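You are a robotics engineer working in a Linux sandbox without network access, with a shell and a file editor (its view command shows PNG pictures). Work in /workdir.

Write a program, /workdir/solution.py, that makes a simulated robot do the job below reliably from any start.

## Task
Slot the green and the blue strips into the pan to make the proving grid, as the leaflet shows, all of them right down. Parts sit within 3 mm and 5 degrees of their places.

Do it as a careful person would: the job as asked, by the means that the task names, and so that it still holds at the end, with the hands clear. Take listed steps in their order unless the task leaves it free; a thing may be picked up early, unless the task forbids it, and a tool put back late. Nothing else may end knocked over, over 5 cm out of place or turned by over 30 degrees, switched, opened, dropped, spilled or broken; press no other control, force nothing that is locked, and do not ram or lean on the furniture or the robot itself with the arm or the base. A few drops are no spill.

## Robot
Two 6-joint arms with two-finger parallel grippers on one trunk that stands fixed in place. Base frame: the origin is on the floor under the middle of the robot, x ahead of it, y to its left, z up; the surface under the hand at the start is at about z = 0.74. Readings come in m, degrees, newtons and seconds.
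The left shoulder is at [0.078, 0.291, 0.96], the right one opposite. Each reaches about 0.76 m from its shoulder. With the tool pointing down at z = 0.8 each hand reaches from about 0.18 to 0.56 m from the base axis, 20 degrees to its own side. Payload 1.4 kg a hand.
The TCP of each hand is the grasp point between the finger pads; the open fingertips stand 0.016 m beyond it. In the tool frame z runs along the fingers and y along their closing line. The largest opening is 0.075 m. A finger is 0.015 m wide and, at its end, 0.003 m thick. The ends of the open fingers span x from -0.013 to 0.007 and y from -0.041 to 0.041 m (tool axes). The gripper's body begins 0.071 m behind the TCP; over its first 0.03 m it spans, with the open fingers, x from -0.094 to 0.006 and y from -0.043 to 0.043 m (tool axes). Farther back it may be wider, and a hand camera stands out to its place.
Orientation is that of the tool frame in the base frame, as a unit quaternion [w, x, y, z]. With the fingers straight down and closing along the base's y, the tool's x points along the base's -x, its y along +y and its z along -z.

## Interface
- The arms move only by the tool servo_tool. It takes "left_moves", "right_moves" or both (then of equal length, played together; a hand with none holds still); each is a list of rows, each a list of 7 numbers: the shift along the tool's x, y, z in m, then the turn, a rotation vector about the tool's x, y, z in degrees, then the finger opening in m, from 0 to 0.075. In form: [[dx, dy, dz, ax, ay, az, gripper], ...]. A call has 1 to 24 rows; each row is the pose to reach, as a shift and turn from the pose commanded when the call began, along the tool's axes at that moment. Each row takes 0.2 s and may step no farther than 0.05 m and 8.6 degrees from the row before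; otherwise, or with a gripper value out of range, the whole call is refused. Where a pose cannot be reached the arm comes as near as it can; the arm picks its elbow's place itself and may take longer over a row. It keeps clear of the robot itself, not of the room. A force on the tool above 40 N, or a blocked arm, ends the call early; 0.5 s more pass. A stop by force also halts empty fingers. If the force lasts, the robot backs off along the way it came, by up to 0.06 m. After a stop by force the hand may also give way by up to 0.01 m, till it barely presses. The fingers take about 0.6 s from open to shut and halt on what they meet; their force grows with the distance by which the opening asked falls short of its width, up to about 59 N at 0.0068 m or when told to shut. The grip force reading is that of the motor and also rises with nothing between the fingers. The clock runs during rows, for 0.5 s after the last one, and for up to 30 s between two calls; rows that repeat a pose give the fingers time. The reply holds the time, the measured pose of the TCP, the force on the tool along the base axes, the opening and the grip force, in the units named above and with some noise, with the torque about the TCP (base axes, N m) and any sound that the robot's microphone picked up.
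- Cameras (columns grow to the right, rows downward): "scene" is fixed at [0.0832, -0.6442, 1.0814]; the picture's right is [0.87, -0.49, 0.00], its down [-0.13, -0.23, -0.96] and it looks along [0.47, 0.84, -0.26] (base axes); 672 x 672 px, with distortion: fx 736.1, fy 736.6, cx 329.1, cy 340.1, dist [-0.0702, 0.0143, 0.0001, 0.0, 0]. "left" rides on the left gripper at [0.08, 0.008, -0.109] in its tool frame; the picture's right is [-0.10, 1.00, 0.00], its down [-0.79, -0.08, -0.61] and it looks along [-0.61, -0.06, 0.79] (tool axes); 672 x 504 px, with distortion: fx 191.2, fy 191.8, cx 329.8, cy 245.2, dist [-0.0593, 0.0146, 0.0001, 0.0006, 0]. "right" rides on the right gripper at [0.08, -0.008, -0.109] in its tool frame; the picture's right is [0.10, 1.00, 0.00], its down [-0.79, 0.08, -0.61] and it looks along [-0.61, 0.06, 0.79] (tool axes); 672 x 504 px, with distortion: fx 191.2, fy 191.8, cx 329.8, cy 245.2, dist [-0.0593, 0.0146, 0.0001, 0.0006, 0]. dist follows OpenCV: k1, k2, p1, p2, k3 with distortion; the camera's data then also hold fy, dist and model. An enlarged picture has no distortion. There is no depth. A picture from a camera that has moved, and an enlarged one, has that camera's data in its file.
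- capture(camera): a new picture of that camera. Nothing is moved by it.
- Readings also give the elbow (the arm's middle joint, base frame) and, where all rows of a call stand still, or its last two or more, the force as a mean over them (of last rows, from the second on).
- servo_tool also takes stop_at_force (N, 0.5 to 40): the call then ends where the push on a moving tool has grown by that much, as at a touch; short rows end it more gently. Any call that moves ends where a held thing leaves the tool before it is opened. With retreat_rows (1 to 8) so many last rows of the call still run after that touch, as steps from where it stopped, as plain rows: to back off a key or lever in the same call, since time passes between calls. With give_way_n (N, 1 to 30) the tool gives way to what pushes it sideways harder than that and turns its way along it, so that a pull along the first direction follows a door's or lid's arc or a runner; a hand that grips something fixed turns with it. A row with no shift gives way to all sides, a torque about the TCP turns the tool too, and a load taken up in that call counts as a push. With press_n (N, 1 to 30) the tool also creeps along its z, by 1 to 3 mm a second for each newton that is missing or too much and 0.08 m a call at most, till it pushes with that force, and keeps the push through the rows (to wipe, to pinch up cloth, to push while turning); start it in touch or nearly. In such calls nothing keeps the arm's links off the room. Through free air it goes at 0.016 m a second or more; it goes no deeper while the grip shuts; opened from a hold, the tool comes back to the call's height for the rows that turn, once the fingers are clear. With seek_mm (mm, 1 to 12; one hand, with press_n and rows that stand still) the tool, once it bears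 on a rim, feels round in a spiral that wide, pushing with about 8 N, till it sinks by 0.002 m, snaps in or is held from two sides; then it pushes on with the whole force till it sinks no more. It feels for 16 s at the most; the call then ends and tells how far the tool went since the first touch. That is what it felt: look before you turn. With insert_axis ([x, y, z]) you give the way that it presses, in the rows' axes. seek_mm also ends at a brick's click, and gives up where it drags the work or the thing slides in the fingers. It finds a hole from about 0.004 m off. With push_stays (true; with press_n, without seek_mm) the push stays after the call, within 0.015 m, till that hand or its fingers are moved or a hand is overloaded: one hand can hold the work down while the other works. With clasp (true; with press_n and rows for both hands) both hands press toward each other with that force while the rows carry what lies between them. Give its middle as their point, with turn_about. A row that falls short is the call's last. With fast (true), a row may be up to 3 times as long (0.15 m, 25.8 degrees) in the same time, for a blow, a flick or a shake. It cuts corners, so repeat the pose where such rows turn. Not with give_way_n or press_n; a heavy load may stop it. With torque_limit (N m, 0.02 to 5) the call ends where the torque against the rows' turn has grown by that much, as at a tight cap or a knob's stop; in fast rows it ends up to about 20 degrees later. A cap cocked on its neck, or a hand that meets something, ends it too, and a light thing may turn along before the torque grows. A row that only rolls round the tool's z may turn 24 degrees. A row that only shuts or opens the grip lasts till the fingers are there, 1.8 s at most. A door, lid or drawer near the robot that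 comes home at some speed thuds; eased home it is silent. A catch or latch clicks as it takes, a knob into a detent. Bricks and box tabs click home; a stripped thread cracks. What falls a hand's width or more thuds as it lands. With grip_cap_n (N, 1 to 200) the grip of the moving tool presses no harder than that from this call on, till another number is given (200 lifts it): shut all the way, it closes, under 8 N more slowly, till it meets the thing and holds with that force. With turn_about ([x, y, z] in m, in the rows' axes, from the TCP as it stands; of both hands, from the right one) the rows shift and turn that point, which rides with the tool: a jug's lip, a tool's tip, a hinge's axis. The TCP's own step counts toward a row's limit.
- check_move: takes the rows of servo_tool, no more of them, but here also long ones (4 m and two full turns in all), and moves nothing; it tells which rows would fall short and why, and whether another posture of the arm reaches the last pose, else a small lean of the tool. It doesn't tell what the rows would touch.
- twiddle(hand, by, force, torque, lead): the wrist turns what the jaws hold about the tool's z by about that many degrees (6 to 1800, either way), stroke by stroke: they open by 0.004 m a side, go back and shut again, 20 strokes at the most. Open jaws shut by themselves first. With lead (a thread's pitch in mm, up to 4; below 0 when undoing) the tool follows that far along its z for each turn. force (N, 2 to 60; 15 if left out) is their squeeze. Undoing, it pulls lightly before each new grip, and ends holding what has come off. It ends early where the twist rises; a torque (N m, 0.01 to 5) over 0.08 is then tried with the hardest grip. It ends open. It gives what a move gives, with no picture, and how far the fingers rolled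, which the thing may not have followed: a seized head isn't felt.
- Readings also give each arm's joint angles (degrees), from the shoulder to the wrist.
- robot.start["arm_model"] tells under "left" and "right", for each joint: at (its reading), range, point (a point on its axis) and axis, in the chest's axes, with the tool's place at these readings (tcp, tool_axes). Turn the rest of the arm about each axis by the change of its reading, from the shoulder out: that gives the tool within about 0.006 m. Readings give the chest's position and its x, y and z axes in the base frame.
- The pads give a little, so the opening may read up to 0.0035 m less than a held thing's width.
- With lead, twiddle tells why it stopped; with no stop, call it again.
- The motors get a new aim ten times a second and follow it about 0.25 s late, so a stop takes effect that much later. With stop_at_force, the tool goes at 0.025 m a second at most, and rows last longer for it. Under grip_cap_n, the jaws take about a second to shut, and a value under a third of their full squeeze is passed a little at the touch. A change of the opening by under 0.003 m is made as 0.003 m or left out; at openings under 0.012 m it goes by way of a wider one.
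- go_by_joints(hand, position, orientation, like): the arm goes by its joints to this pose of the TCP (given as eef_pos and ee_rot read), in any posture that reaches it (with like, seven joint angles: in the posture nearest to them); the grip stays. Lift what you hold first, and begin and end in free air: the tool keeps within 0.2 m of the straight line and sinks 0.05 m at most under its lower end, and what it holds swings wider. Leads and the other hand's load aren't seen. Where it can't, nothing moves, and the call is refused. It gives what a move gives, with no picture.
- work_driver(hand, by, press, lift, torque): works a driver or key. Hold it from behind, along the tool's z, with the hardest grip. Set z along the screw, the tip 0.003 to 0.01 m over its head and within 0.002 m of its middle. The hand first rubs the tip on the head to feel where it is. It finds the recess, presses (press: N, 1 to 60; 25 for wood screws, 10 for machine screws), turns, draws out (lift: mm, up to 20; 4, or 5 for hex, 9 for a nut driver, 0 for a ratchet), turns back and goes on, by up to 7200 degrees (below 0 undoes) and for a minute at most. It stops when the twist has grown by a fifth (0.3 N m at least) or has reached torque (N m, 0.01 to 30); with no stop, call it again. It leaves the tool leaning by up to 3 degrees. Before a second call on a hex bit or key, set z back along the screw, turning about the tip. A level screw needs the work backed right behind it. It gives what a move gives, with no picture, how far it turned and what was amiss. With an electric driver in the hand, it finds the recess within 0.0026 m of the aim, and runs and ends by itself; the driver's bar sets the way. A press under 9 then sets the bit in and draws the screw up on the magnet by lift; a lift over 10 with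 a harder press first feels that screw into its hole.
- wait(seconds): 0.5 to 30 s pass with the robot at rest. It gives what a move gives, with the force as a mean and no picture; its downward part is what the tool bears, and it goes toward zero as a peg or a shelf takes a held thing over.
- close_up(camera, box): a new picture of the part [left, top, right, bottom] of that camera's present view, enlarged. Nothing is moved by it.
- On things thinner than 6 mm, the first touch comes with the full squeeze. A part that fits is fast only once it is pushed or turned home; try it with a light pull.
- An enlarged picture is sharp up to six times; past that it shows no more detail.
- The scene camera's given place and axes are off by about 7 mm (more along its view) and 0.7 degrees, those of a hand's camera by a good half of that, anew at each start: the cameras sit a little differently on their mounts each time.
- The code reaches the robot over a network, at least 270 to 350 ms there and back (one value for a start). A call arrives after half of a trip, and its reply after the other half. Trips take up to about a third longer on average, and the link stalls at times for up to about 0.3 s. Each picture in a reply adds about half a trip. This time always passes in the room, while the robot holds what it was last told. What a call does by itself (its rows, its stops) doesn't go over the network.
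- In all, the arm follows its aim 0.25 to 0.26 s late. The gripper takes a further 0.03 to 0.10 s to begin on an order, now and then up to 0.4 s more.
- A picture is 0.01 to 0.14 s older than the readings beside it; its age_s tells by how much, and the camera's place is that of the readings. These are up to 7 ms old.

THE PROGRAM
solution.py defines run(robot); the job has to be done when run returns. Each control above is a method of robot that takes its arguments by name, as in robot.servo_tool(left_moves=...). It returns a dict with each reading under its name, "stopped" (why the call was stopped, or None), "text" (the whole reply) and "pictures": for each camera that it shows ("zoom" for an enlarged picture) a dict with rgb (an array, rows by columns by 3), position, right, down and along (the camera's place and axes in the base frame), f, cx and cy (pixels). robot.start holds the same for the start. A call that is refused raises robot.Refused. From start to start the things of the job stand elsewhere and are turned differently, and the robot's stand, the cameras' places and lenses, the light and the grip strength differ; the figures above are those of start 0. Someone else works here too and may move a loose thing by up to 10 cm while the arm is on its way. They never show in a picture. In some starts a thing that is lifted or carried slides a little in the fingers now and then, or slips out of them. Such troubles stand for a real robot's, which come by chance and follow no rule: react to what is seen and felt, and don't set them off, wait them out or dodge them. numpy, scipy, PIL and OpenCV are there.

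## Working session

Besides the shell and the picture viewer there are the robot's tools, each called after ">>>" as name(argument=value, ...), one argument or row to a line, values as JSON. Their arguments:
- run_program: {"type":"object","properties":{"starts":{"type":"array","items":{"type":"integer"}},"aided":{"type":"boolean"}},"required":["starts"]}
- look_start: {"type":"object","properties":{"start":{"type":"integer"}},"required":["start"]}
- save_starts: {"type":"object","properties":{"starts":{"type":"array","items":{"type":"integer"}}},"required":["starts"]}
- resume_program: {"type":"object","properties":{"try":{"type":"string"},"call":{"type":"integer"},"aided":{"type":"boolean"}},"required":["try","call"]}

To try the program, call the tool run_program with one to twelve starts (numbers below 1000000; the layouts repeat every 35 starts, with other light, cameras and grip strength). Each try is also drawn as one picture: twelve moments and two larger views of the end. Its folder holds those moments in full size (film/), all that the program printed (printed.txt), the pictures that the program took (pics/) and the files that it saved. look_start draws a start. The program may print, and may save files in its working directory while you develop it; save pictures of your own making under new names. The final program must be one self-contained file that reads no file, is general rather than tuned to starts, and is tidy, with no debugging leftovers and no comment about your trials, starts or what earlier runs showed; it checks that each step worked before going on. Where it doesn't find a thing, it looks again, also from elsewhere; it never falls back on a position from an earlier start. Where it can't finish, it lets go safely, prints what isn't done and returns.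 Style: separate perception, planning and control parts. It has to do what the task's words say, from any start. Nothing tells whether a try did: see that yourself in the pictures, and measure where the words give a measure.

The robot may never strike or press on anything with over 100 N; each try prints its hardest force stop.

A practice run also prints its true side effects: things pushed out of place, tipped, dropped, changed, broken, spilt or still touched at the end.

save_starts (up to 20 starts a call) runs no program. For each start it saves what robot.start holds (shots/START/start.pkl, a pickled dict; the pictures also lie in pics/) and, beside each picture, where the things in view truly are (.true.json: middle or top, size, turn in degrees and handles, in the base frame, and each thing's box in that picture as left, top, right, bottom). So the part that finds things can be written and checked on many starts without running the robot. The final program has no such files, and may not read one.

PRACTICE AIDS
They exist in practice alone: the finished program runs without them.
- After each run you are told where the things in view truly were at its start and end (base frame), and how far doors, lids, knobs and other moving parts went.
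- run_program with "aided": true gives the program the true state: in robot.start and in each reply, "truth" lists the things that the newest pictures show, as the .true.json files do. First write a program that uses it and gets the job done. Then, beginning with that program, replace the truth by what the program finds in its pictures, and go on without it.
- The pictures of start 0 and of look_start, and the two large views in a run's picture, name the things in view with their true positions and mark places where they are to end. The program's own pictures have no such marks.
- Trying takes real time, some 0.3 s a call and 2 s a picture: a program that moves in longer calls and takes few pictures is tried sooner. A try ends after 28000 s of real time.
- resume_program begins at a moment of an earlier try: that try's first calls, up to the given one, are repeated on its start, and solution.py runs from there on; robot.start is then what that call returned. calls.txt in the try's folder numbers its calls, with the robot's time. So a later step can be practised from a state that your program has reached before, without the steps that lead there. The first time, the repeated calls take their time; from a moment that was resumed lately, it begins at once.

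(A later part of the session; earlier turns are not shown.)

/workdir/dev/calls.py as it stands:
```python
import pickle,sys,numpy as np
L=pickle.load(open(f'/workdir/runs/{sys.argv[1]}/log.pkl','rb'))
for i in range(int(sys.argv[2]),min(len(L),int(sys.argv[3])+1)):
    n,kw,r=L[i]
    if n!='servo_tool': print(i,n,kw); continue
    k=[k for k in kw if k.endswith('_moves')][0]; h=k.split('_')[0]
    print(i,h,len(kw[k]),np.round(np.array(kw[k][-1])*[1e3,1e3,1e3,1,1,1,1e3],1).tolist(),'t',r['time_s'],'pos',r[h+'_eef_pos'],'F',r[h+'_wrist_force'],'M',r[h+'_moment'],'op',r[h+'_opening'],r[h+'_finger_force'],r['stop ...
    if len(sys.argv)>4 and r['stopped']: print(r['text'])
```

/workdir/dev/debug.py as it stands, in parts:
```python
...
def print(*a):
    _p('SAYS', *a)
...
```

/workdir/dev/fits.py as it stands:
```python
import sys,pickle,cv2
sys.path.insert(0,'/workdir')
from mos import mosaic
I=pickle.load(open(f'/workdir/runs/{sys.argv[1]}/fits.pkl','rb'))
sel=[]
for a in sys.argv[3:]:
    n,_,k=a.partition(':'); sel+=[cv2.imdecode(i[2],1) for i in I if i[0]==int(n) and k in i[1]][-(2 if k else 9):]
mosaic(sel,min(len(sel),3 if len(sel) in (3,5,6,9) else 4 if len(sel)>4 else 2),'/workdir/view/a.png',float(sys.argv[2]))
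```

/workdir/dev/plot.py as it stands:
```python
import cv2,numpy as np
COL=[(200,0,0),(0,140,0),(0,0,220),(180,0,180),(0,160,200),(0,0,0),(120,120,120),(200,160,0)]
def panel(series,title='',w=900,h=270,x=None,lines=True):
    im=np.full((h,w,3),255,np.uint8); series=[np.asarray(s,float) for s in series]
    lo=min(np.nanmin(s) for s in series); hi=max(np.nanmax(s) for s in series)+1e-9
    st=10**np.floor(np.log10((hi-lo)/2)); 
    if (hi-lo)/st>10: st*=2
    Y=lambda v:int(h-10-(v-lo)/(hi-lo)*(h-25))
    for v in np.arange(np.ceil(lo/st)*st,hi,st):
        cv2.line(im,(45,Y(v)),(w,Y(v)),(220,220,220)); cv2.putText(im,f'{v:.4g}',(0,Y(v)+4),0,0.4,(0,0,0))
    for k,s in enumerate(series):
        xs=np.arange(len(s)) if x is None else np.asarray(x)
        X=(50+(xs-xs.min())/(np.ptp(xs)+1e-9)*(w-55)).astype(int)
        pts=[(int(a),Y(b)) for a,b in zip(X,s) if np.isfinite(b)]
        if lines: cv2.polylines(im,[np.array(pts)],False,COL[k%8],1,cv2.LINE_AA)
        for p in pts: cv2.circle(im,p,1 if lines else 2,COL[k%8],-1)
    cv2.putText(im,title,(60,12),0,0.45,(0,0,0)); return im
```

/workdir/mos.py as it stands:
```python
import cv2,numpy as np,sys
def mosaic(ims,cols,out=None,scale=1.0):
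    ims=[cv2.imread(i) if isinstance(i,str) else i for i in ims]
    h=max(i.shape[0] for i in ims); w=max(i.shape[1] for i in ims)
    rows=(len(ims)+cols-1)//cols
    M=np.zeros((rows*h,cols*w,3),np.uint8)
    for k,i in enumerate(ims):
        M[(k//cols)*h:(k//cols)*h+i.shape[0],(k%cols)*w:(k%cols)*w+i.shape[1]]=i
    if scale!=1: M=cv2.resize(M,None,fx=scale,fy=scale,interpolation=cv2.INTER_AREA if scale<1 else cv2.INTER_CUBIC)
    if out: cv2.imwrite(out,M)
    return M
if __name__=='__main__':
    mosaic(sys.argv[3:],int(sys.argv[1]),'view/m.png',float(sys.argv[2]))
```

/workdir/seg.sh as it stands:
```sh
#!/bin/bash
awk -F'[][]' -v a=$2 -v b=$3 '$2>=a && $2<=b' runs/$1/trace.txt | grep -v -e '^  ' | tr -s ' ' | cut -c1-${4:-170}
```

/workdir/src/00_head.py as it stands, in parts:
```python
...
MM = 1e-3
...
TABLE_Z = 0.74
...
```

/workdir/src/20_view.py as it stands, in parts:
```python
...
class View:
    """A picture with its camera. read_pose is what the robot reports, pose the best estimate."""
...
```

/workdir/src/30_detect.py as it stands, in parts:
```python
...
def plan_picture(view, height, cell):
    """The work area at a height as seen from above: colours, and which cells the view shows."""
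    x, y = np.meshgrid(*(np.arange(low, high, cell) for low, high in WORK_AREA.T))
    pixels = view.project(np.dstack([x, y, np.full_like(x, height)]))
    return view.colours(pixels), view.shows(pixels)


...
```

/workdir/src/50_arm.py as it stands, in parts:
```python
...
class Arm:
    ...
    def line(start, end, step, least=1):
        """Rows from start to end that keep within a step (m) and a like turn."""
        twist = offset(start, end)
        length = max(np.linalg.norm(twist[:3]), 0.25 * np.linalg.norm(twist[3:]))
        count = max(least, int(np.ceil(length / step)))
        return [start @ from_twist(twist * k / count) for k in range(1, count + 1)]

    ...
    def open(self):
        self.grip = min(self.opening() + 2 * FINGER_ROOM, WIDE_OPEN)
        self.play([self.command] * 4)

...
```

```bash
    s=open(p).read(); assert s.count(old)==1,(p,old,s.count(old)); open(p,'w').write(s.replace(old,new))
sub('/workdir/src/45_plan.py','''NEAREST_PAN = 0.34
''','''NEAREST_PAN = 0.34
LOOKOUTS = [(0.45, 0.2, 0.27, 5, 15), (0.42, 0.05, 0.24, 30, 12), (0.43, 0.1, 0.2, 80, 10),
            (0.5, 0.27, 0.2, 0, 15), (0.35, 0.12, 0.28, 10, 10), (0.33, 0.05, 0.22, 45, 5),
            (0.47, 0.12, 0.2, 40, 20)]
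''')
sub('/workdir/src/45_plan.py','''def grasp(colour''','''def lookout(arm, index, pan):
    """A pose from which a hand's camera overlooks the work; it is nearer the robot if the pan is."""
    x, y, z, yaw, tilt = LOOKOUTS[index % len(LOOKOUTS)]
    x = max(x + min(pan.pose[0, 3] - 0.46, 0), 0.31) if pan else x
    return hand_pose(x, y * arm.side, TABLE_Z + z, -yaw * DEG * arm.side, tilt * DEG)


def grasp(colour''')
sub('/workdir/src/45_plan.py','''class Stage(''','''def end_errors(colour, error):
    """How far a strip's two ends are off, along, across and up, for its pose relative to where it should be."""
    ends = np.array([[-1, 0, 0], [1, 0, 0]]) * HALF_LENGTH[colour]
    return apply(error, ends) - ends


class Stage(''')
sub('/workdir/src/50_arm.py','''        self.read_mount = inverse(self.command) @ View(robot.start["pictures"][hand]).read_pose
        self.mount = self.read_mount
''','''        self.mount = inverse(self.command) @ View(robot.start["pictures"][hand]).read_pose
        self.mount_known = False
''')
p='/workdir/dev/debug.py'; s=open(p).read()
a=s.index('def _state'); b=s.index("_wrap(Arm, 'haul'")
s=s[:a]+'''_STOCK = []
def _state(job, ok, *a, **k):
    _p('SURVEY', len(job.scene.strips), *[f'{arm.hand} dq {arm.joint_error / DEG}' for arm in job.arms])
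    for b in job.scene.bodies():
        if getattr(b, 'slot', None) is None: _p(b.kind, _pp(b.pose), 'astray' * getattr(b, 'astray', 0), 'held' * bool(getattr(b, 'holder', 0)))
    e = [np.abs(end_errors(b.kind, inverse(seat(job.scene.pan.pose, b.kind, b.slot) @ shift(z=.04)) @ b.pose @ shift(z=.04))).max(0) / MM for b in job.scene.seated()]
    if e: _p('seated', [b.kind[0] + str(b.slot) for b in job.scene.seated()], 'worst', np.max(e, 0))
_wrap(Job, 'survey', _state)
def _keep_stock(sc, views):
    _STOCK.append(dict(n=_N[0], pan=sc.pan.pose, strips=[(s.kind, s.pose, s.astray, s.slot, bool(s.holder)) for s in sc.strips],
        views=[dict(pose=v.pose, focal=v.focal, centre=v.centre, distortion=v.distortion, rgb=cv2.imencode('.png', np.rint(v.rgb).astype(np.uint8))[1], hidden=cv2.imencode('.png', v.hidden)[1]) for v in views]))
_wrap(Scene, 'take_stock', before=_keep_stock)
_wrap(Job, 'watch', lambda j, r, arm, strip, slot: _p('WATCH', strip.kind, f'x {r[0,3]/MM:.1f} y', end_errors(strip.kind, r)[:, 1] / MM, 'z', end_errors(strip.kind, r)[:, 2] / MM, 'tool', _pp(inverse(strip.in_tool)) if strip.holder else None, 'F', arm.reading[arm.hand + '_wrist_force']))
_wrap(Job, 'let_go', lambda j, r, arm, strip, slot: _p('SEATED', strip.kind, strip.slot))
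_wrap(Job, 'take', lambda j, r, arm, strip, *a, **k: _p('PICKED', strip.kind, _pp(strip.pose), 'opening', arm.opening(), arm.reading[arm.hand + '_finger_force']),
      lambda j, arm, strip, hold: _p('TAKE', arm.hand, _pp(hold), 'tool', _pp(strip.pose @ hold)))
'''+s[b:]
s=s.replace("_p('FIND_PAN'","_p('   fit FIND_PAN'").replace("_pickle.dump(_LOG,","_pickle.dump(_STOCK, open('stock.pkl', 'wb')); _pickle.dump(_LOG,")
s=s.replace("l.strip().split('\\n')[-1][:90]","l.strip().split('\\n')[-1].replace('SAYS Looking again: ','').replace('stopped in row','')[:70]")
open(p,'w').write(s)
E
cat > dev/drop.py <<'E'

# ---- fault injection: open the fingers once or twice during a carry ----
_DROP = dict(n=0)
_insert = Job.insert
def _insert_drop(job, arm, strip, place):
    if 'rng' not in _DROP:
        _DROP['rng'] = rng = np.random.default_rng(int(abs(arm.robot.start['left_eef_pos'][0] * 1e4 + arm.robot.start['right_eef_pos'][2] * 1e7)))
        _DROP['at'] = {int(rng.integers(1, 4)), int(rng.integers(5, 9))}
    _DROP['n'] += 1
    if _DROP['n'] in _DROP['at']:
        rows = arm.line(arm.command, arm.command_for(shift(z=CARRY_HEIGHT) @ place @ inverse(strip.in_tool)), 0.025)
        k = int(_DROP['rng'].integers(0, len(rows)))
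        _p('INJECT drop', strip.kind, k, 'of', len(rows))
        rows = (rows + rows[-1:] * 3)[:k + 3]
        with contextlib.suppress(Trouble): arm.play(rows, [0] * k + [0.012] * 3)
        arm.play([arm.command] * 3)
        raise Trouble('injected drop')
    return _insert(job, arm, strip, place)
Job.insert = _insert_drop
E
./build.sh dev/drop.py
```

```text
1639 solution.py
```

>>> run_program(
  starts=[0,1,2,3],
  aided=true,
)

```text
start 0: the program ran to its end; ended at 1771 s after 624 calls; force stops 11, the hardest at 49 N; side effects: none; picture: runs/018_start0/film.png
truly, at the start (base frame, m): slotted pan middle [0.436, 0.055, 0.754], turned -9.0 degrees; long green strip middle [0.49, 0.21, 0.764], turned 0.0 degrees; long green strip middle [0.49, 0.246, 0.764], turned 0.0 degrees; long green strip middle [0.49, 0.282, 0.764], turned 0.0 degrees; short blue strip middle [0.49, -0.11, 0.764], turned 0.0 degrees; short blue strip middle [0.49, -0.146, 0.764], turned 0.0 degrees; short blue strip middle [0.49, -0.182, 0.764], turned 0.0 degrees; short blue strip middle [0.49, -0.218, 0.764], turned 0.0 degrees; small crock middle [0.535, -0.42, 0.812], turned 180.0 degrees; red knob middle [0.51, 0.425, 0.755], turned -90.0 degrees
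truly, at the end (base frame, m): slotted pan middle [0.436, 0.055, 0.754], turned -9.0 degrees; long green strip middle [0.479, 0.173, 0.756], turned -2.0 degrees; long green strip middle [0.442, 0.097, 0.767], turned -9.0 degrees; long green strip middle [0.436, 0.055, 0.767], turned -9.0 degrees; short blue strip middle [0.49, -0.11, 0.764], turned 0.0 degrees; short blue strip middle [0.49, -0.146, 0.764], turned 0.0 degrees; short blue strip middle [0.49, -0.182, 0.764], turned 0.0 degrees; short blue strip middle [0.49, -0.218, 0.764], turned 0.0 degrees; small crock middle [0.535, -0.42, 0.812], turned 180.0 degrees; red knob middle [0.51, 0.425, 0.755], turned -90.0 degrees; brass screw cap middle [0.455, 0.495, 0.747], turned -90.0 degrees; plunger middle [0.565, 0.495, 0.794], turned -90.0 degrees; press stand middle [0.515, 0.62, 0.781], turned -90.0 degrees
the left hand did not get hold of a green strip; [507] the left hand did not get hold of a green strip; [545] the left hand did not get hold of a green strip; [583] the left hand did not get hold of a green strip; [621] the left hand did not get hold of a green strip; [624] SAYS Not done: 1 of the green strips are not in their slots; [624] SAYS Not done: 4 of the blue strips are not in their slots

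start 1: the program ran to its end; ended at 1269 s after 514 calls; force stops 0; side effects: none; picture: runs/018_start1/film.png
truly, at the start (base frame, m): slotted pan middle [0.513, 0.043, 0.754], turned 78.0 degrees; long green strip middle [0.49, 0.21, 0.764], turned 0.0 degrees; long green strip middle [0.49, 0.246, 0.764], turned 0.0 degrees; long green strip middle [0.49, 0.282, 0.764], turned 0.0 degrees; short blue strip middle [0.49, -0.11, 0.764], turned 0.0 degrees; short blue strip middle [0.49, -0.146, 0.764], turned 0.0 degrees; short blue strip middle [0.49, -0.182, 0.764], turned 0.0 degrees; short blue strip middle [0.49, -0.218, 0.764], turned 0.0 degrees; brass screw cap middle [0.455, 0.495, 0.747], turned -90.0 degrees; small crock middle [0.535, -0.42, 0.812], turned 180.0 degrees; red knob middle [0.51, 0.425, 0.755], turned -90.0 degrees; press stand middle [0.515, 0.62, 0.781], turned -90.0 degrees; plunger middle [0.565, 0.495, 0.794], turned -90.0 degrees; brass noodle die middle [0.455, 0.745, 0.745], turned -90.0 degrees
truly, at the end (base frame, m): slotted pan middle [0.378, 0.058, 0.754], turned 78.0 degrees; long green strip middle [0.419, 0.049, 0.767], turned 78.0 degrees; long green strip middle [0.378, 0.058, 0.767], turned -102.0 degrees; long green strip middle [0.337, 0.066, 0.767], turned -102.0 degrees; short blue strip middle [0.392, 0.119, 0.767], turned 168.0 degrees; short blue strip middle [0.374, 0.037, 0.767], turned -12.0 degrees; short blue strip middle [0.383, 0.078, 0.767], turned -12.0 degrees; short blue strip middle [0.365, -0.004, 0.767], turned -12.0 degrees; small crock middle [0.535, -0.42, 0.812], turned 180.0 degrees; red knob middle [0.51, 0.425, 0.755], turned -90.0 degrees; brass screw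 cap middle [0.455, 0.495, 0.747], turned -90.0 degrees; plunger middle [0.565, 0.495, 0.794], turned -90.0 degrees; press stand middle [0.515, 0.62, 0.781], turned -90.0 degrees
[109] injected drop; [318] injected drop

start 2: the program ran to its end; ended at 2509 s after 932 calls; force stops 0; side effects: none; picture: runs/018_start2/film.png
truly, at the start (base frame, m): slotted pan middle [0.374, 0.05, 0.754], turned 167.0 degrees; long green strip middle [0.49, 0.21, 0.764], turned 0.0 degrees; long green strip middle [0.49, 0.246, 0.764], turned 0.0 degrees; long green strip middle [0.49, 0.282, 0.764], turned 0.0 degrees; short blue strip middle [0.49, -0.11, 0.764], turned 0.0 degrees; short blue strip middle [0.49, -0.146, 0.764], turned 0.0 degrees; short blue strip middle [0.49, -0.182, 0.764], turned 0.0 degrees; short blue strip middle [0.49, -0.218, 0.764], turned 0.0 degrees; brass screw cap middle [0.455, 0.495, 0.747], turned -90.0 degrees; small crock middle [0.535, -0.42, 0.812], turned 180.0 degrees; red knob middle [0.51, 0.425, 0.755], turned -90.0 degrees; press stand middle [0.515, 0.62, 0.781], turned -90.0 degrees; plunger middle [0.565, 0.495, 0.794], turned -90.0 degrees; brass noodle die middle [0.455, 0.745, 0.745], turned -90.0 degrees
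truly, at the end (base frame, m): slotted pan middle [0.369, 0.046, 0.754], turned 166.0 degrees; long green strip middle [0.379, 0.087, 0.767], turned -14.0 degrees; long green strip middle [0.369, 0.046, 0.767], turned -14.0 degrees; long green strip middle [0.359, 0.005, 0.767], turned -14.0 degrees; short blue strip middle [0.389, 0.041, 0.767], turned 76.0 degrees; short blue strip middle [0.308, 0.061, 0.767], turned 76.0 degrees; short blue strip middle [0.348, 0.051, 0.767], turned 76.0 degrees; short blue strip middle [0.43, 0.031, 0.767], turned -104.0 degrees; small crock middle [0.535, -0.42, 0.812], turned 180.0 degrees; red knob middle [0.51, 0.425, 0.755], turned -90.0 degrees; brass screw cap middle [0.455, 0.495, 0.747], turned -90.0 degrees; plunger middle [0.565, 0.495, 0.794], turned -90.0 degrees; press stand middle [0.515, 0.62, 0.781], turned -90.0 degrees
re it was; [379] injected drop; [419] the left hand did not get hold of a green strip; [461] the left hand did not get hold of a green strip; [503] the left hand did not get hold of a green strip; [546] the left hand did not get hold of a green strip; [588] the left hand did not get hold of a green strip; [630] the left hand did not get hold of a green strip; [744] a blue strip is not where it was

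start 3: the program ran to its end; ended at 2009 s after 787 calls; force stops 1, the hardest at 42 N; side effects: grid cross1 is still touched; picture: runs/018_start3/film.png
truly, at the start (base frame, m): slotted pan middle [0.577, 0.057, 0.754], turned -100.0 degrees; long green strip middle [0.54, 0.21, 0.764], turned 0.0 degrees; long green strip middle [0.54, 0.246, 0.764], turned 0.0 degrees; long green strip middle [0.54, 0.282, 0.764], turned 0.0 degrees; short blue strip middle [0.54, -0.11, 0.764], turned 0.0 degrees; short blue strip middle [0.54, -0.146, 0.764], turned 0.0 degrees; short blue strip middle [0.54, -0.182, 0.764], turned 0.0 degrees; short blue strip middle [0.54, -0.218, 0.764], turned 0.0 degrees; brass screw cap middle [0.505, 0.495, 0.747], turned -90.0 degrees; small crock middle [0.585, -0.42, 0.812], turned 180.0 degrees; red knob middle [0.56, 0.425, 0.755], turned -90.0 degrees; press stand middle [0.565, 0.62, 0.781], turned -90.0 degrees; plunger middle [0.615, 0.495, 0.794], turned -90.0 degrees; brass noodle die middle [0.505, 0.745, 0.745], turned -90.0 degrees
truly, at the end (base frame, m): slotted pan middle [0.365, 0.092, 0.754], turned -104.0 degrees; long green strip middle [0.406, 0.082, 0.767], turned -104.0 degrees; long green strip middle [0.365, 0.092, 0.767], turned -104.0 degrees; long green strip middle [0.324, 0.102, 0.767], turned 76.0 degrees; short blue strip middle [0.36, 0.072, 0.767], turned -14.0 degrees; short blue strip middle [0.352, -0.307, 0.91], turned -1.0 degrees; short blue strip middle [0.54, -0.182, 0.764], turned 0.0 degrees; short blue strip middle [0.35, 0.031, 0.767], turned -14.0 degrees; small crock middle [0.585, -0.42, 0.812], turned 180.0 degrees; red knob middle [0.56, 0.425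, 0.755], turned -90.0 degrees; brass screw cap middle [0.505, 0.495, 0.747], turned -90.0 degrees; plunger middle [0.615, 0.495, 0.794], turned -90.0 degrees; press stand middle [0.565, 0.62, 0.781], turned -90.0 degrees
[203] injected drop; [373] injected drop; [416] the right hand was stopped:  5 (right hand): the force on the to; [445] the pan is not where it was; [656] the pan is not where it was; TypeError: unsupported operand type(s) for -: 'NoneType' and 'float'
```

```bash
cd /workdir && cat > ev.sh <<'E'
#!/bin/bash
# events only
for d in "$@"; do for f in runs/$d/trace.txt; do echo "== $f"; grep -E 'SAYS|INJECT|CRASH|astray|TAKE|SURVEY|seated|SOUND|^\[[0-9]+\] pan|Error' $f | sed -E 's/ (left|right) dq \[[^]]*\]//g; s/SAYS Looking again://' | tr -s ' ' | cut -c1-${W:-150}; done; done
E
chmod +x ev.sh; ./ev.sh 018_start1; ./ev.sh 018_start0 | head -24
```

```text
== runs/018_start1/trace.txt
[32] SURVEY 7
[32] pan [515.8 31.8 740. ] ypr [75.7 0. 0. ] 
[94] SURVEY 7
[94] pan [382.4 51.8 740. ] ypr [75.8 -0. 0. ] 
[98] TAKE left [ 0. 0. 34.] ypr [180. 10. 180.] tool [499.4 199.8 777.5] ypr [ 178.2 9.9 -179.8]
[107] INJECT drop green 3 of 18
[109] injected drop
[135] SURVEY 7
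[135] pan [383.2 51.8 740. ] ypr [75.8 0. 0. ] 
[135] green [500.1 187.4 753.1] ypr [162.1 -5.8 -90.3] astray 
[135] blue [ 485.6 -227.8 743.2] ypr [-2. 0.1 -0.1] astray 
[137] TAKE left [69.7 12.9 20. ] ypr [-150. 0. -90.] tool [561.2 146.7 758.8] ypr [162. 24.2 179.7]
[152] TAKE right [ 0. 0. 34.] ypr [180. 20. 180.] tool [340.1 56.3 882.6] ypr [165.6 13.8 132.9]
[195] TAKE left [ 0. 0. 34.] ypr [180. 10. 180.] tool [501.8 235.8 778. ] ypr [178.1 9.9 180. ]
[233] TAKE left [ 0. 0. 34.] ypr [180. 10. 180.] tool [503. 272.1 777.4] ypr [178.1 9.8 179.8]
[267] TAKE right [-23.5 0. 34. ] ypr [180. 10. 180.] tool [ 462.2 -226.9 777.2] ypr [ 178. 9.9 -179.9]
[307] TAKE right [-23.5 0. 34. ] ypr [180. 10. 180.] tool [ 465.8 -118.8 777.8] ypr [ 178.1 9.8 -179.8]
[316] INJECT drop blue 5 of 9
[318] injected drop
[344] SURVEY 7
[344] pan [382.8 52.5 740. ] ypr [75.7 -0. 0. ] 
[344] blue [476.3 -90.8 766.1] ypr [ 4.6 15.4 -81.2] astray 
[344] seated ['g0', 'g1', 'g2', 'b3'] worst [0.4 0.6 1.4]
[346] TAKE right [-56.2 -14. 20. ] ypr [165. 0. 90.] tool [425.4 -77.3 797.3] ypr [-177.7 -0.6 171.5]
[363] TAKE left [-23.5 0. 34. ] ypr [180. 10. 180.] tool [343.5 -46.7 882.5] ypr [ 32.8 7.1 134.3]
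[409] TAKE right [-23.5 0. 34. ] ypr [180. 10. 180.] tool [ 462.8 -154.3 776.9] ypr [177.9 10. 179.9]
[445] TAKE right [-23.5 0. 34. ] ypr [180. 15. 180.] tool [ 462.2 -190.9 776.4] ypr [ 178.1 15.1 -179.6]
[514] SURVEY 7
[514] pan [383.4 51.8 740. ] ypr [75.8 -0. 0. ] 
[514] seated ['g0', 'g1', 'g2', 'b0', 'b1', 'b2', 'b3'] worst [1.4 0.5 1.2]
== runs/018_start0/trace.txt
[32] SURVEY 7
[32] pan [437.1 49.9 740. ] ypr [170.5 -0. 0. ] 
[36] TAKE left [ 0. 0. 34.] ypr [180. 10. 180.] tool [494. 203.8 778. ] ypr [ 179.1 9.9 -179.9]
[45] INJECT drop green 1 of 5
[47] injected drop
[73] SURVEY 7
[73] pan [437.4 49.7 740. ] ypr [170.4 -0. 0. ] 
[73] green [484.1 181.2 741.3] ypr [176.8 -0. -44.9] astray 
[73] blue [ 487.5 -224.9 742.8] ypr [179. 0. 0.5] astray 
[75] TAKE left [ 0. 0. 34.] ypr [180. 10. 180.] tool [495. 239.3 779. ] ypr [ 179.1 10. -179.7]
[114] TAKE left [ 0. 0. 34.] ypr [180. 10. 180.] tool [496. 275.8 778.1] ypr [179. 9.8 179.7]
[156] TAKE left [-74. 14. 20.] ypr [-180. 0. -90.] tool [409.8 181.1 765. ] ypr [ 177. 0.1 -134.5]
[165] the left hand did not get hold of a green strip
[192] SURVEY 7
[192] pan [437.7 50. 740. ] ypr [170.4 0. -0. ] 
[192] green [484.8 181.5 740.5] ypr [176.9 0.3 -45.4] astray 
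[192] blue [ 487.6 -224.2 742.7] ypr [-1. -0.2 -0.1] astray 
[192] seated ['g0', 'g1'] worst [0.2 0.3 0.6]
[194] TAKE left [-74. 14. 20.] ypr [-180. 0. -90.] tool [410.6 181.2 764.1] ypr [ 176.9 0.3 -135.4]
[203] the left hand did not get hold of a green strip
[230] SURVEY 7
[230] pan [436.8 49.5 740. ] ypr [170.4 0. 0. ] 
[230] green [483.7 180.9 741. ] ypr [176.7 -0. -45. ] astray 
```

View /workdir/runs/018_start0/film.png

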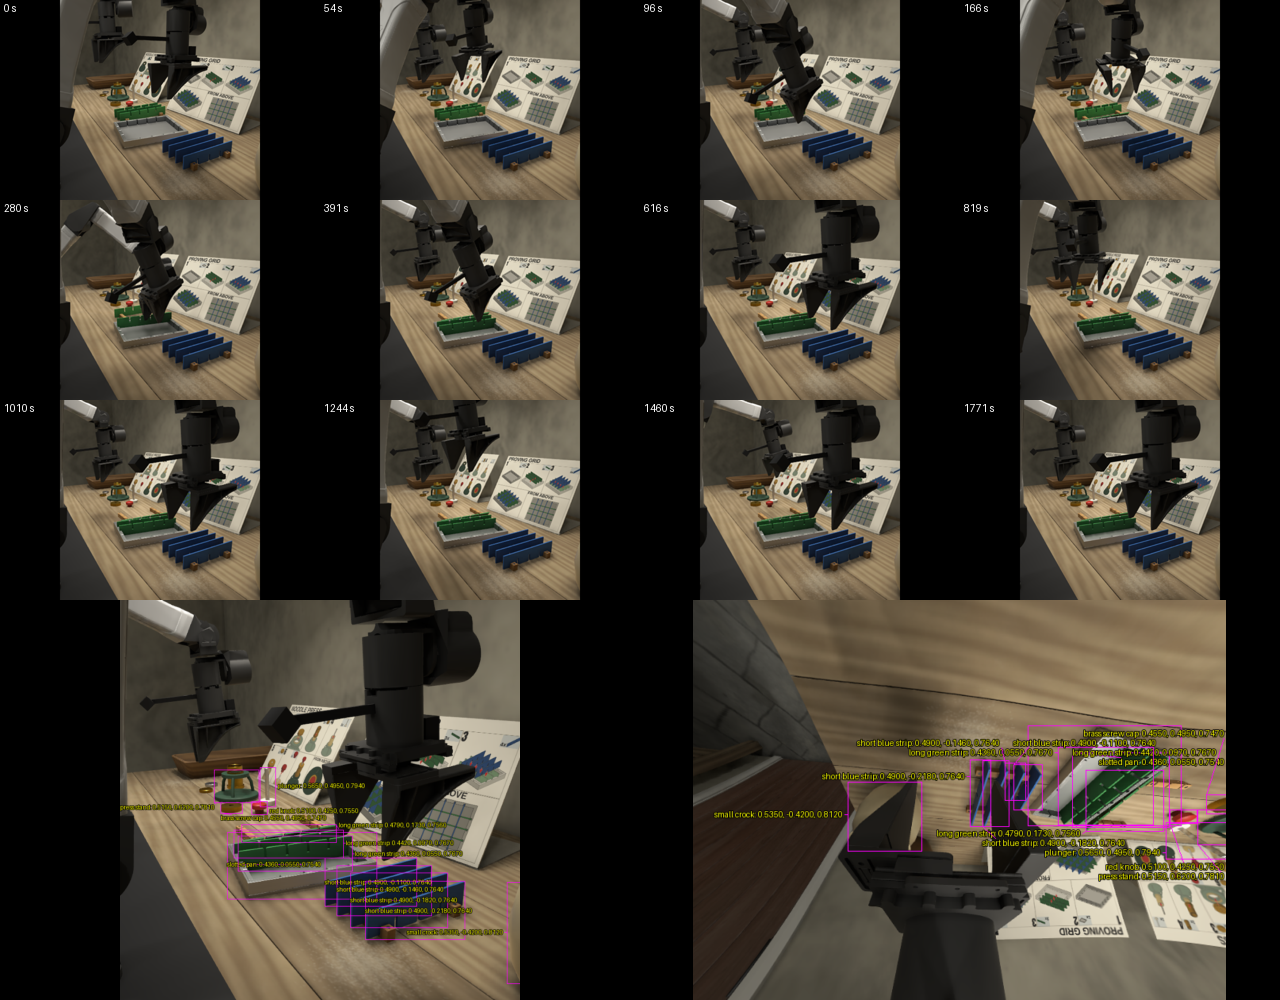

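```bash
cd /workdir && ./ev.sh 018_start2 | grep -v -e SURVEY -e '\] pan' -e seated | grep -v 'blue.*ypr \[[-0-9.]* -\?0\.[0-9]* -\?[01]\.[0-9]* *\] astray' | head -40;  ./ev.sh 018_start3 | grep -v -e SURVEY -e '\] pan' -e seated| tail -22; grep -A22 CRASH runs/018_start3/trace.txt | grep File | tail -5
```

```text
== runs/018_start2/trace.txt
[36] TAKE left [ 0. 0. 34.] ypr [180. 10. 180.] tool [494.7 201.5 779.2] ypr [ 179.6 9.7 -179.4]
[69] TAKE left [ 0. 0. 34.] ypr [180. 10. 180.] tool [495.4 237.8 777.7] ypr [179.4 9.9 179.8]
[105] TAKE left [ 0. 0. 34.] ypr [180. 10. 180.] tool [495.7 273.9 777.7] ypr [179.4 10.1 179.6]
[114] INJECT drop green 5 of 12
[116] injected drop
[142] green [453.3 171.7 742.4] ypr [-15.1 0.2 90.4] astray 
[144] TAKE left [97.8 14. 20. ] ypr [-165. 0. -90.] tool [542.5 126.8 756. ] ypr [164.7 14.8 179.6]
[159] TAKE right [ 0. 0. 34.] ypr [180. 10. 180.] tool [341.4 -17. 888.5] ypr [175.3 8.8 149.4]
[208] TAKE right [-23.5 0. 34. ] ypr [180. 15. 180.] tool [ 470.3 -225.9 776.1] ypr [ 179.5 14.8 -179.6]
[248] TAKE right [-23.5 0. 34. ] ypr [180. 10. 180.] tool [ 470.5 -117.1 777.4] ypr [ 179.6 9.7 -179.3]
[297] TAKE right [-23.5 0. 34. ] ypr [180. 10. 180.] tool [ 470.1 -153.3 776.5] ypr [ 179.5 9.8 -179.7]
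[338] the pan is not where it was
[355] green [372.2 38.7 756.6] ypr [165.7 -4.9 -0.8] astray 
[364] TAKE right [ 0. 0. 34.] ypr [180. 10. 180.] tool [374.9 37.5 790.5] ypr [165.5 5.1 179.2]
[377] INJECT drop green 4 of 14
[379] injected drop
[405] green [ 337.2 -194.7 749.8] ypr [175.7 4.9 9.9] astray 
[405] blue [ 354.1 -249.7 772. ] ypr [ 86.1 -20. 85.4] astray 
[405] blue [ 357.2 -197.2 783.3] ypr [ 91.2 -11.4 158. ] astray 
[407] TAKE left [ 0. 0. 34.] ypr [180. 25. 180.] tool [ 334.8 -188.7 783.2] ypr [-179.5 29.5 -168.7]
[419] the left hand did not get hold of a green strip
[445] green [ 337.5 -194.5 750.1] ypr [-4.3 -5. -9.8] astray 
[445] blue [ 353.9 -249.4 773.1] ypr [-93.9 20.1 -85.6] astray 
[445] blue [ 358.7 -195.8 752.3] ypr [84. 7.2 -5.9] astray 
[447] TAKE left [ 0. 0. 34.] ypr [180. 25. 180.] tool [ 335. -188.5 783.5] ypr [-179.5 29.6 -168.8]
[461] the left hand did not get hold of a green strip
[487] green [ 337.4 -193.9 749.7] ypr [175.8 4.9 9.7] astray 
[487] blue [ 354.1 -249.1 773.1] ypr [ 86.2 -20.3 86.6] astray 
[487] blue [ 358.8 -195.2 751.5] ypr [-95.9 -6.9 6. ] astray 
[489] TAKE left [ 0. 0. 34.] ypr [180. 25. 180.] tool [ 335. -188. 783.1] ypr [-179.5 29.5 -168.8]
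[503] the left hand did not get hold of a green strip
[529] green [ 337.4 -193.8 749.5] ypr [175.7 4.8 9.8] astray 
[529] blue [ 354.9 -248.2 768.3] ypr [-93.8 20.1 -79.7] astray 
[529] blue [ 359.7 -201.3 776.3] ypr [ 96.5 -23.8 156.6] astray 
[531] TAKE left [ 0. 0. 34.] ypr [180. 25. 180.] tool [ 335. -187.8 782.9] ypr [-179.5 29.4 -168.8]
[546] the left hand did not get hold of a green strip
[572] green [ 337.4 -194.3 749.8] ypr [175.7 4.9 9.7] astray 
[572] blue [ 354.7 -249.1 769.4] ypr [-93.7 20. -80.9] astray 
[572] blue [ 375.7 -182.4 735.5] ypr [ 96.2 -23.8 -21.3] astray 
[433] blue [ 348.6 -300.4 896.9] ypr [ 0.4 11.8 0.3] astray held
[433] blue [ 531.8 -172.4 744. ] ypr [-179.2 -0.4 1. ] astray 
[445] the pan is not where it was
[462] blue [ 331.7 -288.4 869.5] ypr [ 1.2 41. 2.7] astray held
[462] blue [ 530.6 -171.1 744.4] ypr [-179.3 -0.4 1.3] astray 
[499] blue [ 333.7 -288.6 871.8] ypr [ 2. 40.7 3.7] astray held
[499] blue [ 531.1 -170.6 744.5] ypr [-179.3 -0.4 1.1] astray 
[536] blue [ 333.6 -290. 872. ] ypr [ 1.8 40.9 3.5] astray held
[536] blue [ 531.5 -171.5 743.7] ypr [-179. -0.3 0.9] astray 
[573] blue [ 334. -289.6 871.9] ypr [ 1.8 40.9 3.5] astray held
[573] blue [ 531.5 -171.1 743.7] ypr [-179. -0.4 1. ] astray 
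[656] the pan is not where it was
[673] blue [ 330.5 -299.2 891.7] ypr [-0.2 39.8 0.4] astray held
[673] blue [ 530. -168.7 745.6] ypr [-179.7 -0.6 1.3] astray 
[711] blue [ 329.8 -299. 891.7] ypr [-0.3 39.9 0.6] astray held
[711] blue [ 532.2 -170.9 744.1] ypr [ 1. 0.4 -0.7] astray 
[749] blue [ 330. -298.7 891.8] ypr [-0.3 39.9 0.6] astray held
[749] blue [ 532.4 -171.1 745.1] ypr [-179.4 -0.6 1.4] astray 
[787] blue [ 330. -298.7 891.7] ypr [-0.3 39.9 0.6] astray held
[787] blue [ 533.6 -173.1 743.8] ypr [ 1.2 0.3 -1. ] astray 
[787] CRASH Traceback (most recent call last):
TypeError: unsupported operand type(s) for -: 'NoneType' and 'float'
  File "solution.py", line 1516, in assemble
  File "solution.py", line 1488, in fill
  File "solution.py", line 1358, in prepare
  File "solution.py", line 1612, in plan_post
  File "solution.py", line 1021, in plan_post
```

```bash
cd /workdir && cat >> dev/lib.py <<'E'
def load_stock(run):
    out=pickle.load(open(f'/workdir/runs/{run}/stock.pkl','rb'))
    for st in out:
        vs=[]
        for d in st['views']:
            P=d['pose']
            v=View(dict(right=P[:3,0],down=P[:3,1],along=P[:3,2],position=P[:3,3],f=d['focal'][0],fy=d['focal'][1],cx=d['centre'][0]+.5,cy=d['centre'][1]+.5,dist=d['distortion'],rgb=cv2.imdecode(d['rgb'],1)))
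            v.hidden=cv2.imdecode(d['hidden'],0); vs.append(v)
        st['views']=vs
    return out
E
cat > dev/t4.py <<'E'
from lib import *
S=load_stock('018_start2'); st=S[-1]
print([(k,P[:3,3]*1e3) for k,P,*_ in S[1]['strips']])
ims=[]
for v in (st['views'][0],st['views'][1],st['views'][3],st['views'][4]):
    rgb,shown=plan_picture(v,TABLE_Z+0.018,1*MM); im=np.ascontiguousarray(rgb[...,::-1]).astype(np.uint8)
    for x in range(350,650,50): cv2.line(im,(x-140,0),(x-140,900),(255,255,255)); 
    for y in range(-300,400,50): cv2.line(im,(200,y+420),(215,y+420),(255,255,255)); cv2.putText(im,str(y),(217,y+424),0,.35,(255,255,255))
    ims.append(im[120:800,200:500])
cv2.imwrite('/workdir/view/a.png',np.hstack(ims))
E
python3 dev/t4.py
```

```text
[('green', array([376.9 ,  43.35, 747.32])), ('green', array([386.61,  84.23, 747.33])), ('blue', array([ 491.66, -118.2 ,  743.51])), ('blue', array([ 491.38, -154.24,  743.27])), ('blue', array([ 491.03, -190.42,  743.15])), ('blue', array([ 490.77, -226.49,  743.1 ]))]
```

View /workdir/view/a.png

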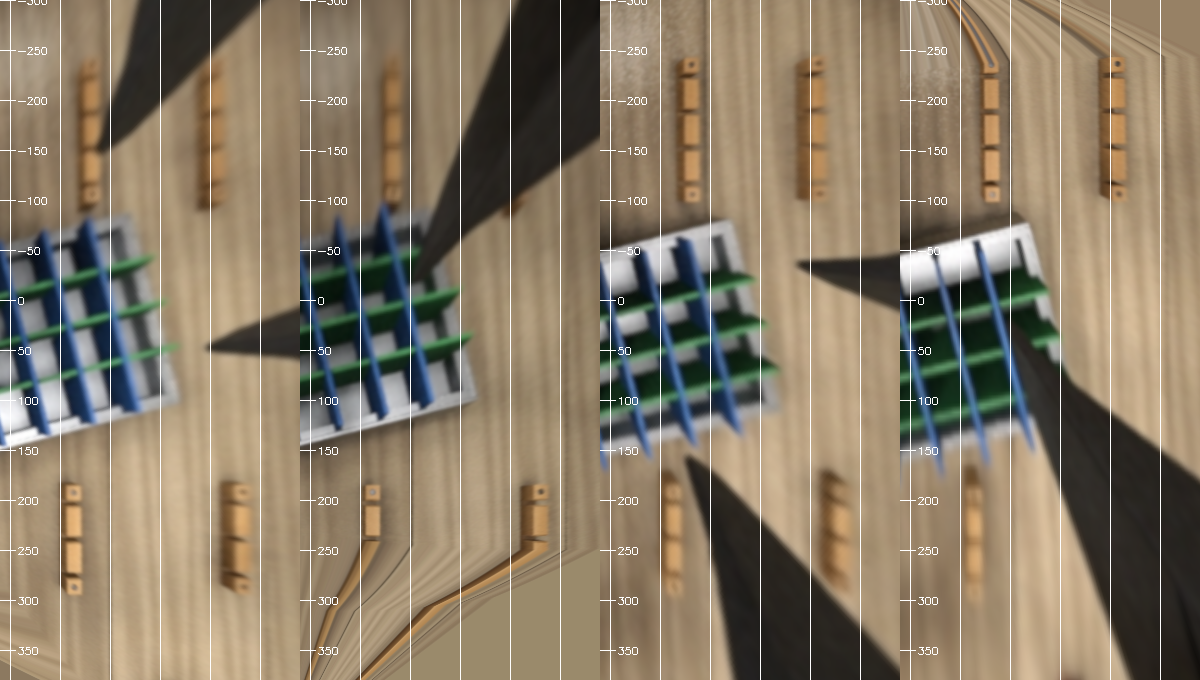

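```bash
cd /workdir && ./seg.sh 018_start2 297 356 | grep -v -e 'fit res' -e FIND_PAN -e 'f=191' | grep -v -E 'fit (View|Strip).*sup 0.[789]' ; echo; ./seg.sh 018_start3 373 446 | grep -v -e 'fit res' -e FIND_PAN -e 'f=191'| grep -v -E 'fit (View|Strip).*sup 0.[89]' 
```

```text
[297] WATCH blue x -0.4 y [0.1 0. ] z [0. 0.2] tool None F [-1.1, 0.5, -0.9]
[297] SEATED blue 2
[297] TAKE right [-23.5 0. 34. ] ypr [180. 10. 180.] tool [ 470.1 -153.3 776.5] ypr [ 179.5 9.8 -179.7]
[301] fit View bluex2 sup 0.69 sc 0.39 n 347 moved [ 0.6 1.7 -1.7 -0. -0.5 -0.5] f=448 0.7s
[307] PICKED blue [ 493.9 -151.7 741.6] ypr [-0.5 0.1 2.4] opening 0.0032 59.3
[314] WATCH blue x -3.5 y [-0.1 -0.3] z [62.5 63.6] tool [-20.7 0.1 28.8] ypr [180. 9.8 179.8] F [0.0, -0.9, -0.8]
[318] WATCH blue x -4.1 y [-0.8 -1.3] z [52.8 42.7] tool [-20.7 0.1 28.8] ypr [180. 9.8 179.7] F [-1.4, -1.0, 0.7]
[321] WATCH blue x -3.3 y [-0.3 -0.2] z [53.2 43.3] tool [-20.7 0.1 28.8] ypr [180. 9.8 179.6] F [0.3, 0.7, -0.1]
[324] WATCH blue x -3.9 y [-0.3 0.1] z [34.6 24.9] tool [-20.8 0.1 28.7] ypr [179.9 9.7 179.7] F [-0.4, -0.7, -0.4]
[327] WATCH blue x -2.6 y [-0.7 -0.6] z [26.6 17.9] tool [-20.7 0.1 28.8] ypr [179.9 9.6 179.6] F [-0.4, 0.1, 0.8]
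[330] WATCH blue x 0.2 y [-0.1 0.3] z [12.3 10. ] tool [-20.7 0.1 28.7] ypr [179.9 9.7 179.6] F [-1.7, -2.0, -0.6]
[333] fit View panx6 sup 0.69 sc 0.47 n 1060 moved [ 0.1 -0.2 0.3 -0. -0. -0. ] f=429 2.6s
[334] WATCH blue x 0.1 y [-0.2 0.1] z [4.1 5.8] tool [-20.7 0.1 28.7] ypr [179.9 9.5 179.6] F [-1.6, -2.5, 4.9]
[338] fit View panx6 sup 0.41 sc 0.28 n 990 moved [ -5.6 -15.5 1.2 -2.8 1.6 1. ] f=429 2.4s
[338] SAYS Looking again: the pan is not where it was
[355] SURVEY 7 left dq [ 0.1 0.5 -0.5 -0.9 -1.6 3.3] right dq [ 0.1 0. -0.3 0.1 2. -2.6]
[355] pan [373.5 38.9 740. ] ypr [165.5 -0. -0. ] 
[355] blue [ 352.2 -298.1 903.2] ypr [0.8 3.5 0. ] held
[355] green [372.2 38.7 756.6] ypr [165.7 -4.9 -0.8] astray 
[355] blue [394.5 32.4 752.3] ypr [-104.4 -0.9 -1.8] astray 
[355] blue [434.9 22.3 749.9] ypr [-104.3 -0.4 -1.1] astray 
[355] blue [ 493.7 -191.3 742.5] ypr [179.5 -0.2 0.5] 
[355] seated ['g0', 'g2'] worst [0.7 1. 0.7]

[373] SAYS Looking again: injected drop
[399] SURVEY 7 left dq [-1. 0.2 1. 3.5 0.6 -2.9] right dq [-0.4 0. 0.7 1.4 -3.9 1.1]
[399] pan [361.1 63.8 740. ] ypr [75.4 -0. 0. ] 
[399] blue [ 531.5 -170.8 743.1] ypr [0.9 0.2 0.1] 
[399] blue [ 525.2 -132.1 747.6] ypr [-179. -0.2 -5.8] astray 
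[399] seated ['g0', 'g1', 'g2', 'b2', 'b3'] worst [0.8 0.8 1.4]
[401] TAKE right [-23.5 0. 34. ] ypr [180. 15. 180.] tool [ 501.9 -136. 781.5] ypr [179.5 14.7 174. ]
[405] fit View bluex2 sup 0.79 sc 0.43 n 292 moved [ 0.8 3. -2.3 -0. -0.3 -0.5] f=451 0.1s
[408] fit View bluex2 sup 0.75 sc 0.43 n 291 moved [ 3.1 4.5 -5.3 -0.1 -1. -1.5] f=451 0.3s
[411] PICKED blue [ 525.5 -128.2 746.1] ypr [ 1. -0.6 11.5] opening 0.005 51.0
[413] POST [460. 263.8 880. ] ypr [ 155. 10. -180.]
[416] STOPPED stopped in row 5 (right hand): the force on the tool passed its limit at 42 N (the readings are from after the stop); the commanded pose is now the measured
[416] SAYS Looking again: the right hand was stopped: stopped in row 5 (right hand): the force on the tool passed its limit at 42 N (the readings are from after the stop)
[433] SURVEY 7 left dq [-1. 0.3 1.1 3.5 0.5 -2.9] right dq [-0.4 0. 0.7 1.4 -3.9 1.1]
[433] pan [361.1 62.7 740. ] ypr [75.4 -0. 0. ] 
[433] blue [ 348.6 -300.4 896.9] ypr [ 0.4 11.8 0.3] astray held
[433] blue [ 531.8 -172.4 744. ] ypr [-179.2 -0.4 1. ] astray 
[433] seated ['g0', 'g1', 'g2', 'b2', 'b3'] worst [0.7 0.7 1. ]
[433] POST [460. 262.7 880. ] ypr [ 155. 10. -180.]
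[441] fit View panx6 sup 0.73 sc 0.47 n 1348 moved [ 0.9 3.2 -0.3 -0.2 -0.1 -0.3] f=326 0.6s
[442] fit View panx6 sup 0.67 sc 0.43 n 1632 moved [-5.7 -1.3 2.7 0. -0.5 -0.4] f=329 2.9s
[442] fit Strip bluex1 sup 0.77 sc 0.37 n 210 moved [-15.1 -0. -0.9 0. 29.8 -0.9] f=326 0.9s
[442] WATCH blue x -9.7 y [-33.1 -47.7] z [114.2 25.6] tool [-24.5 -0.2 26.6] ypr [-178.9 45.4 -179.6] F [-0.7, -3.9, 3.1]
[445] fit View panx6 sup 0.45 sc 0.30 n 916 moved [16.3 5.2 6.3 0.1 -3.3 3.1] f=370 2.4s
[445] SAYS Looking again: the pan is not where it was
```

```bash
cd /workdir && python3 dev/calls.py 018_start3 409 418 | cut -c1-200; python3 dev/fits.py 018_start3 0.8 405:bluex2 408:bluex2
```

```text
409 right 17 [16.5, 1.9, 46.0, -3.5, 0.8, 1.0, 20.0] t 984.3 pos [0.5163, -0.1388, 0.7748] F [-1.5, -1.3, 0.9] M [0.01, 0.03, 0.05] op 0.0202 0.0  
410 right 4 [-0.0, 0.0, 0.0, -0.0, 0.0, 0.0, 4.0] t 991.2 pos [0.5161, -0.1419, 0.7742] F [0.4, 0.6, 3.9] M [-0.53, -0.01, 0.18] op 0.0059 20.9  
411 right 2 [-0.0, 0.0, 0.0, -0.0, 0.0, 0.0, 0.0] t 992.7 pos [0.5166, -0.1437, 0.7746] F [-1.2, 2.0, 4.4] M [-1.11, 0.2, 0.17] op 0.005 51.0  
412 right 10 [-10.0, -0.1, -22.0, -0.1, -0.6, -0.0, 0.0] t 995.5 pos [0.5166, -0.1442, 0.7763] F [0.1, 2.6, -4.5] M [-1.08, -0.32, 0.09] op 0.0045 50.7  
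413 right 4 [-16.0, 8.9, -49.2, 0.0, 0.0, -0.0, 0.0] t 997.2 pos [0.5209, -0.1473, 0.8025] F [9.8, 4.1, -12.8] M [-0.92, 0.54, 0.17] op 0.0042 50.3  
414 left 4 [-0.0, 0.0, 0.0, 0.0, -0.0, 0.0, 75.0] t 999.0 pos [0.3514, 0.2907, 0.9372] F [-0.7, -0.7, -0.6] M [-0.01, 0.0, -0.01] op 0.075 0.0  
415 right 2 [-8.5, -1.9, -7.7, 3.5, -0.5, -1.8, 0.0] t 1000.2 pos [0.5256, -0.1492, 0.8145] F [5.9, 1.4, -14.4] M [-0.32, 0.6, 0.07] op 0.0034 50.5  
416 right 12 [147.1, -146.4, -149.1, 10.1, 12.0, -0.9, 0.0] t 1001.9 pos [0.5283, -0.1499, 0.8168] F [-0.8, 1.3, 0.6] M [-0.44, -0.2, -0.13] op 0.0034 50.6 stopped in row 5 (right hand): the force on 
417 left 4 [0.0, -0.0, 0.0, -0.0, 0.0, -0.0, 75.0] t 1003.5 pos [0.3519, 0.2904, 0.9365] F [-0.3, 0.2, 1.0] M [0.0, 0.0, 0.01] op 0.075 0.1  
418 right 4 [-20.3, 4.4, -43.0, -0.0, -0.0, 0.0, 0.0] t 1005.1 pos [0.522, -0.152, 0.8571] F [-2.8, -1.0, -1.1] M [0.02, -0.06, 0.03] op 0.0031 50.6  
```

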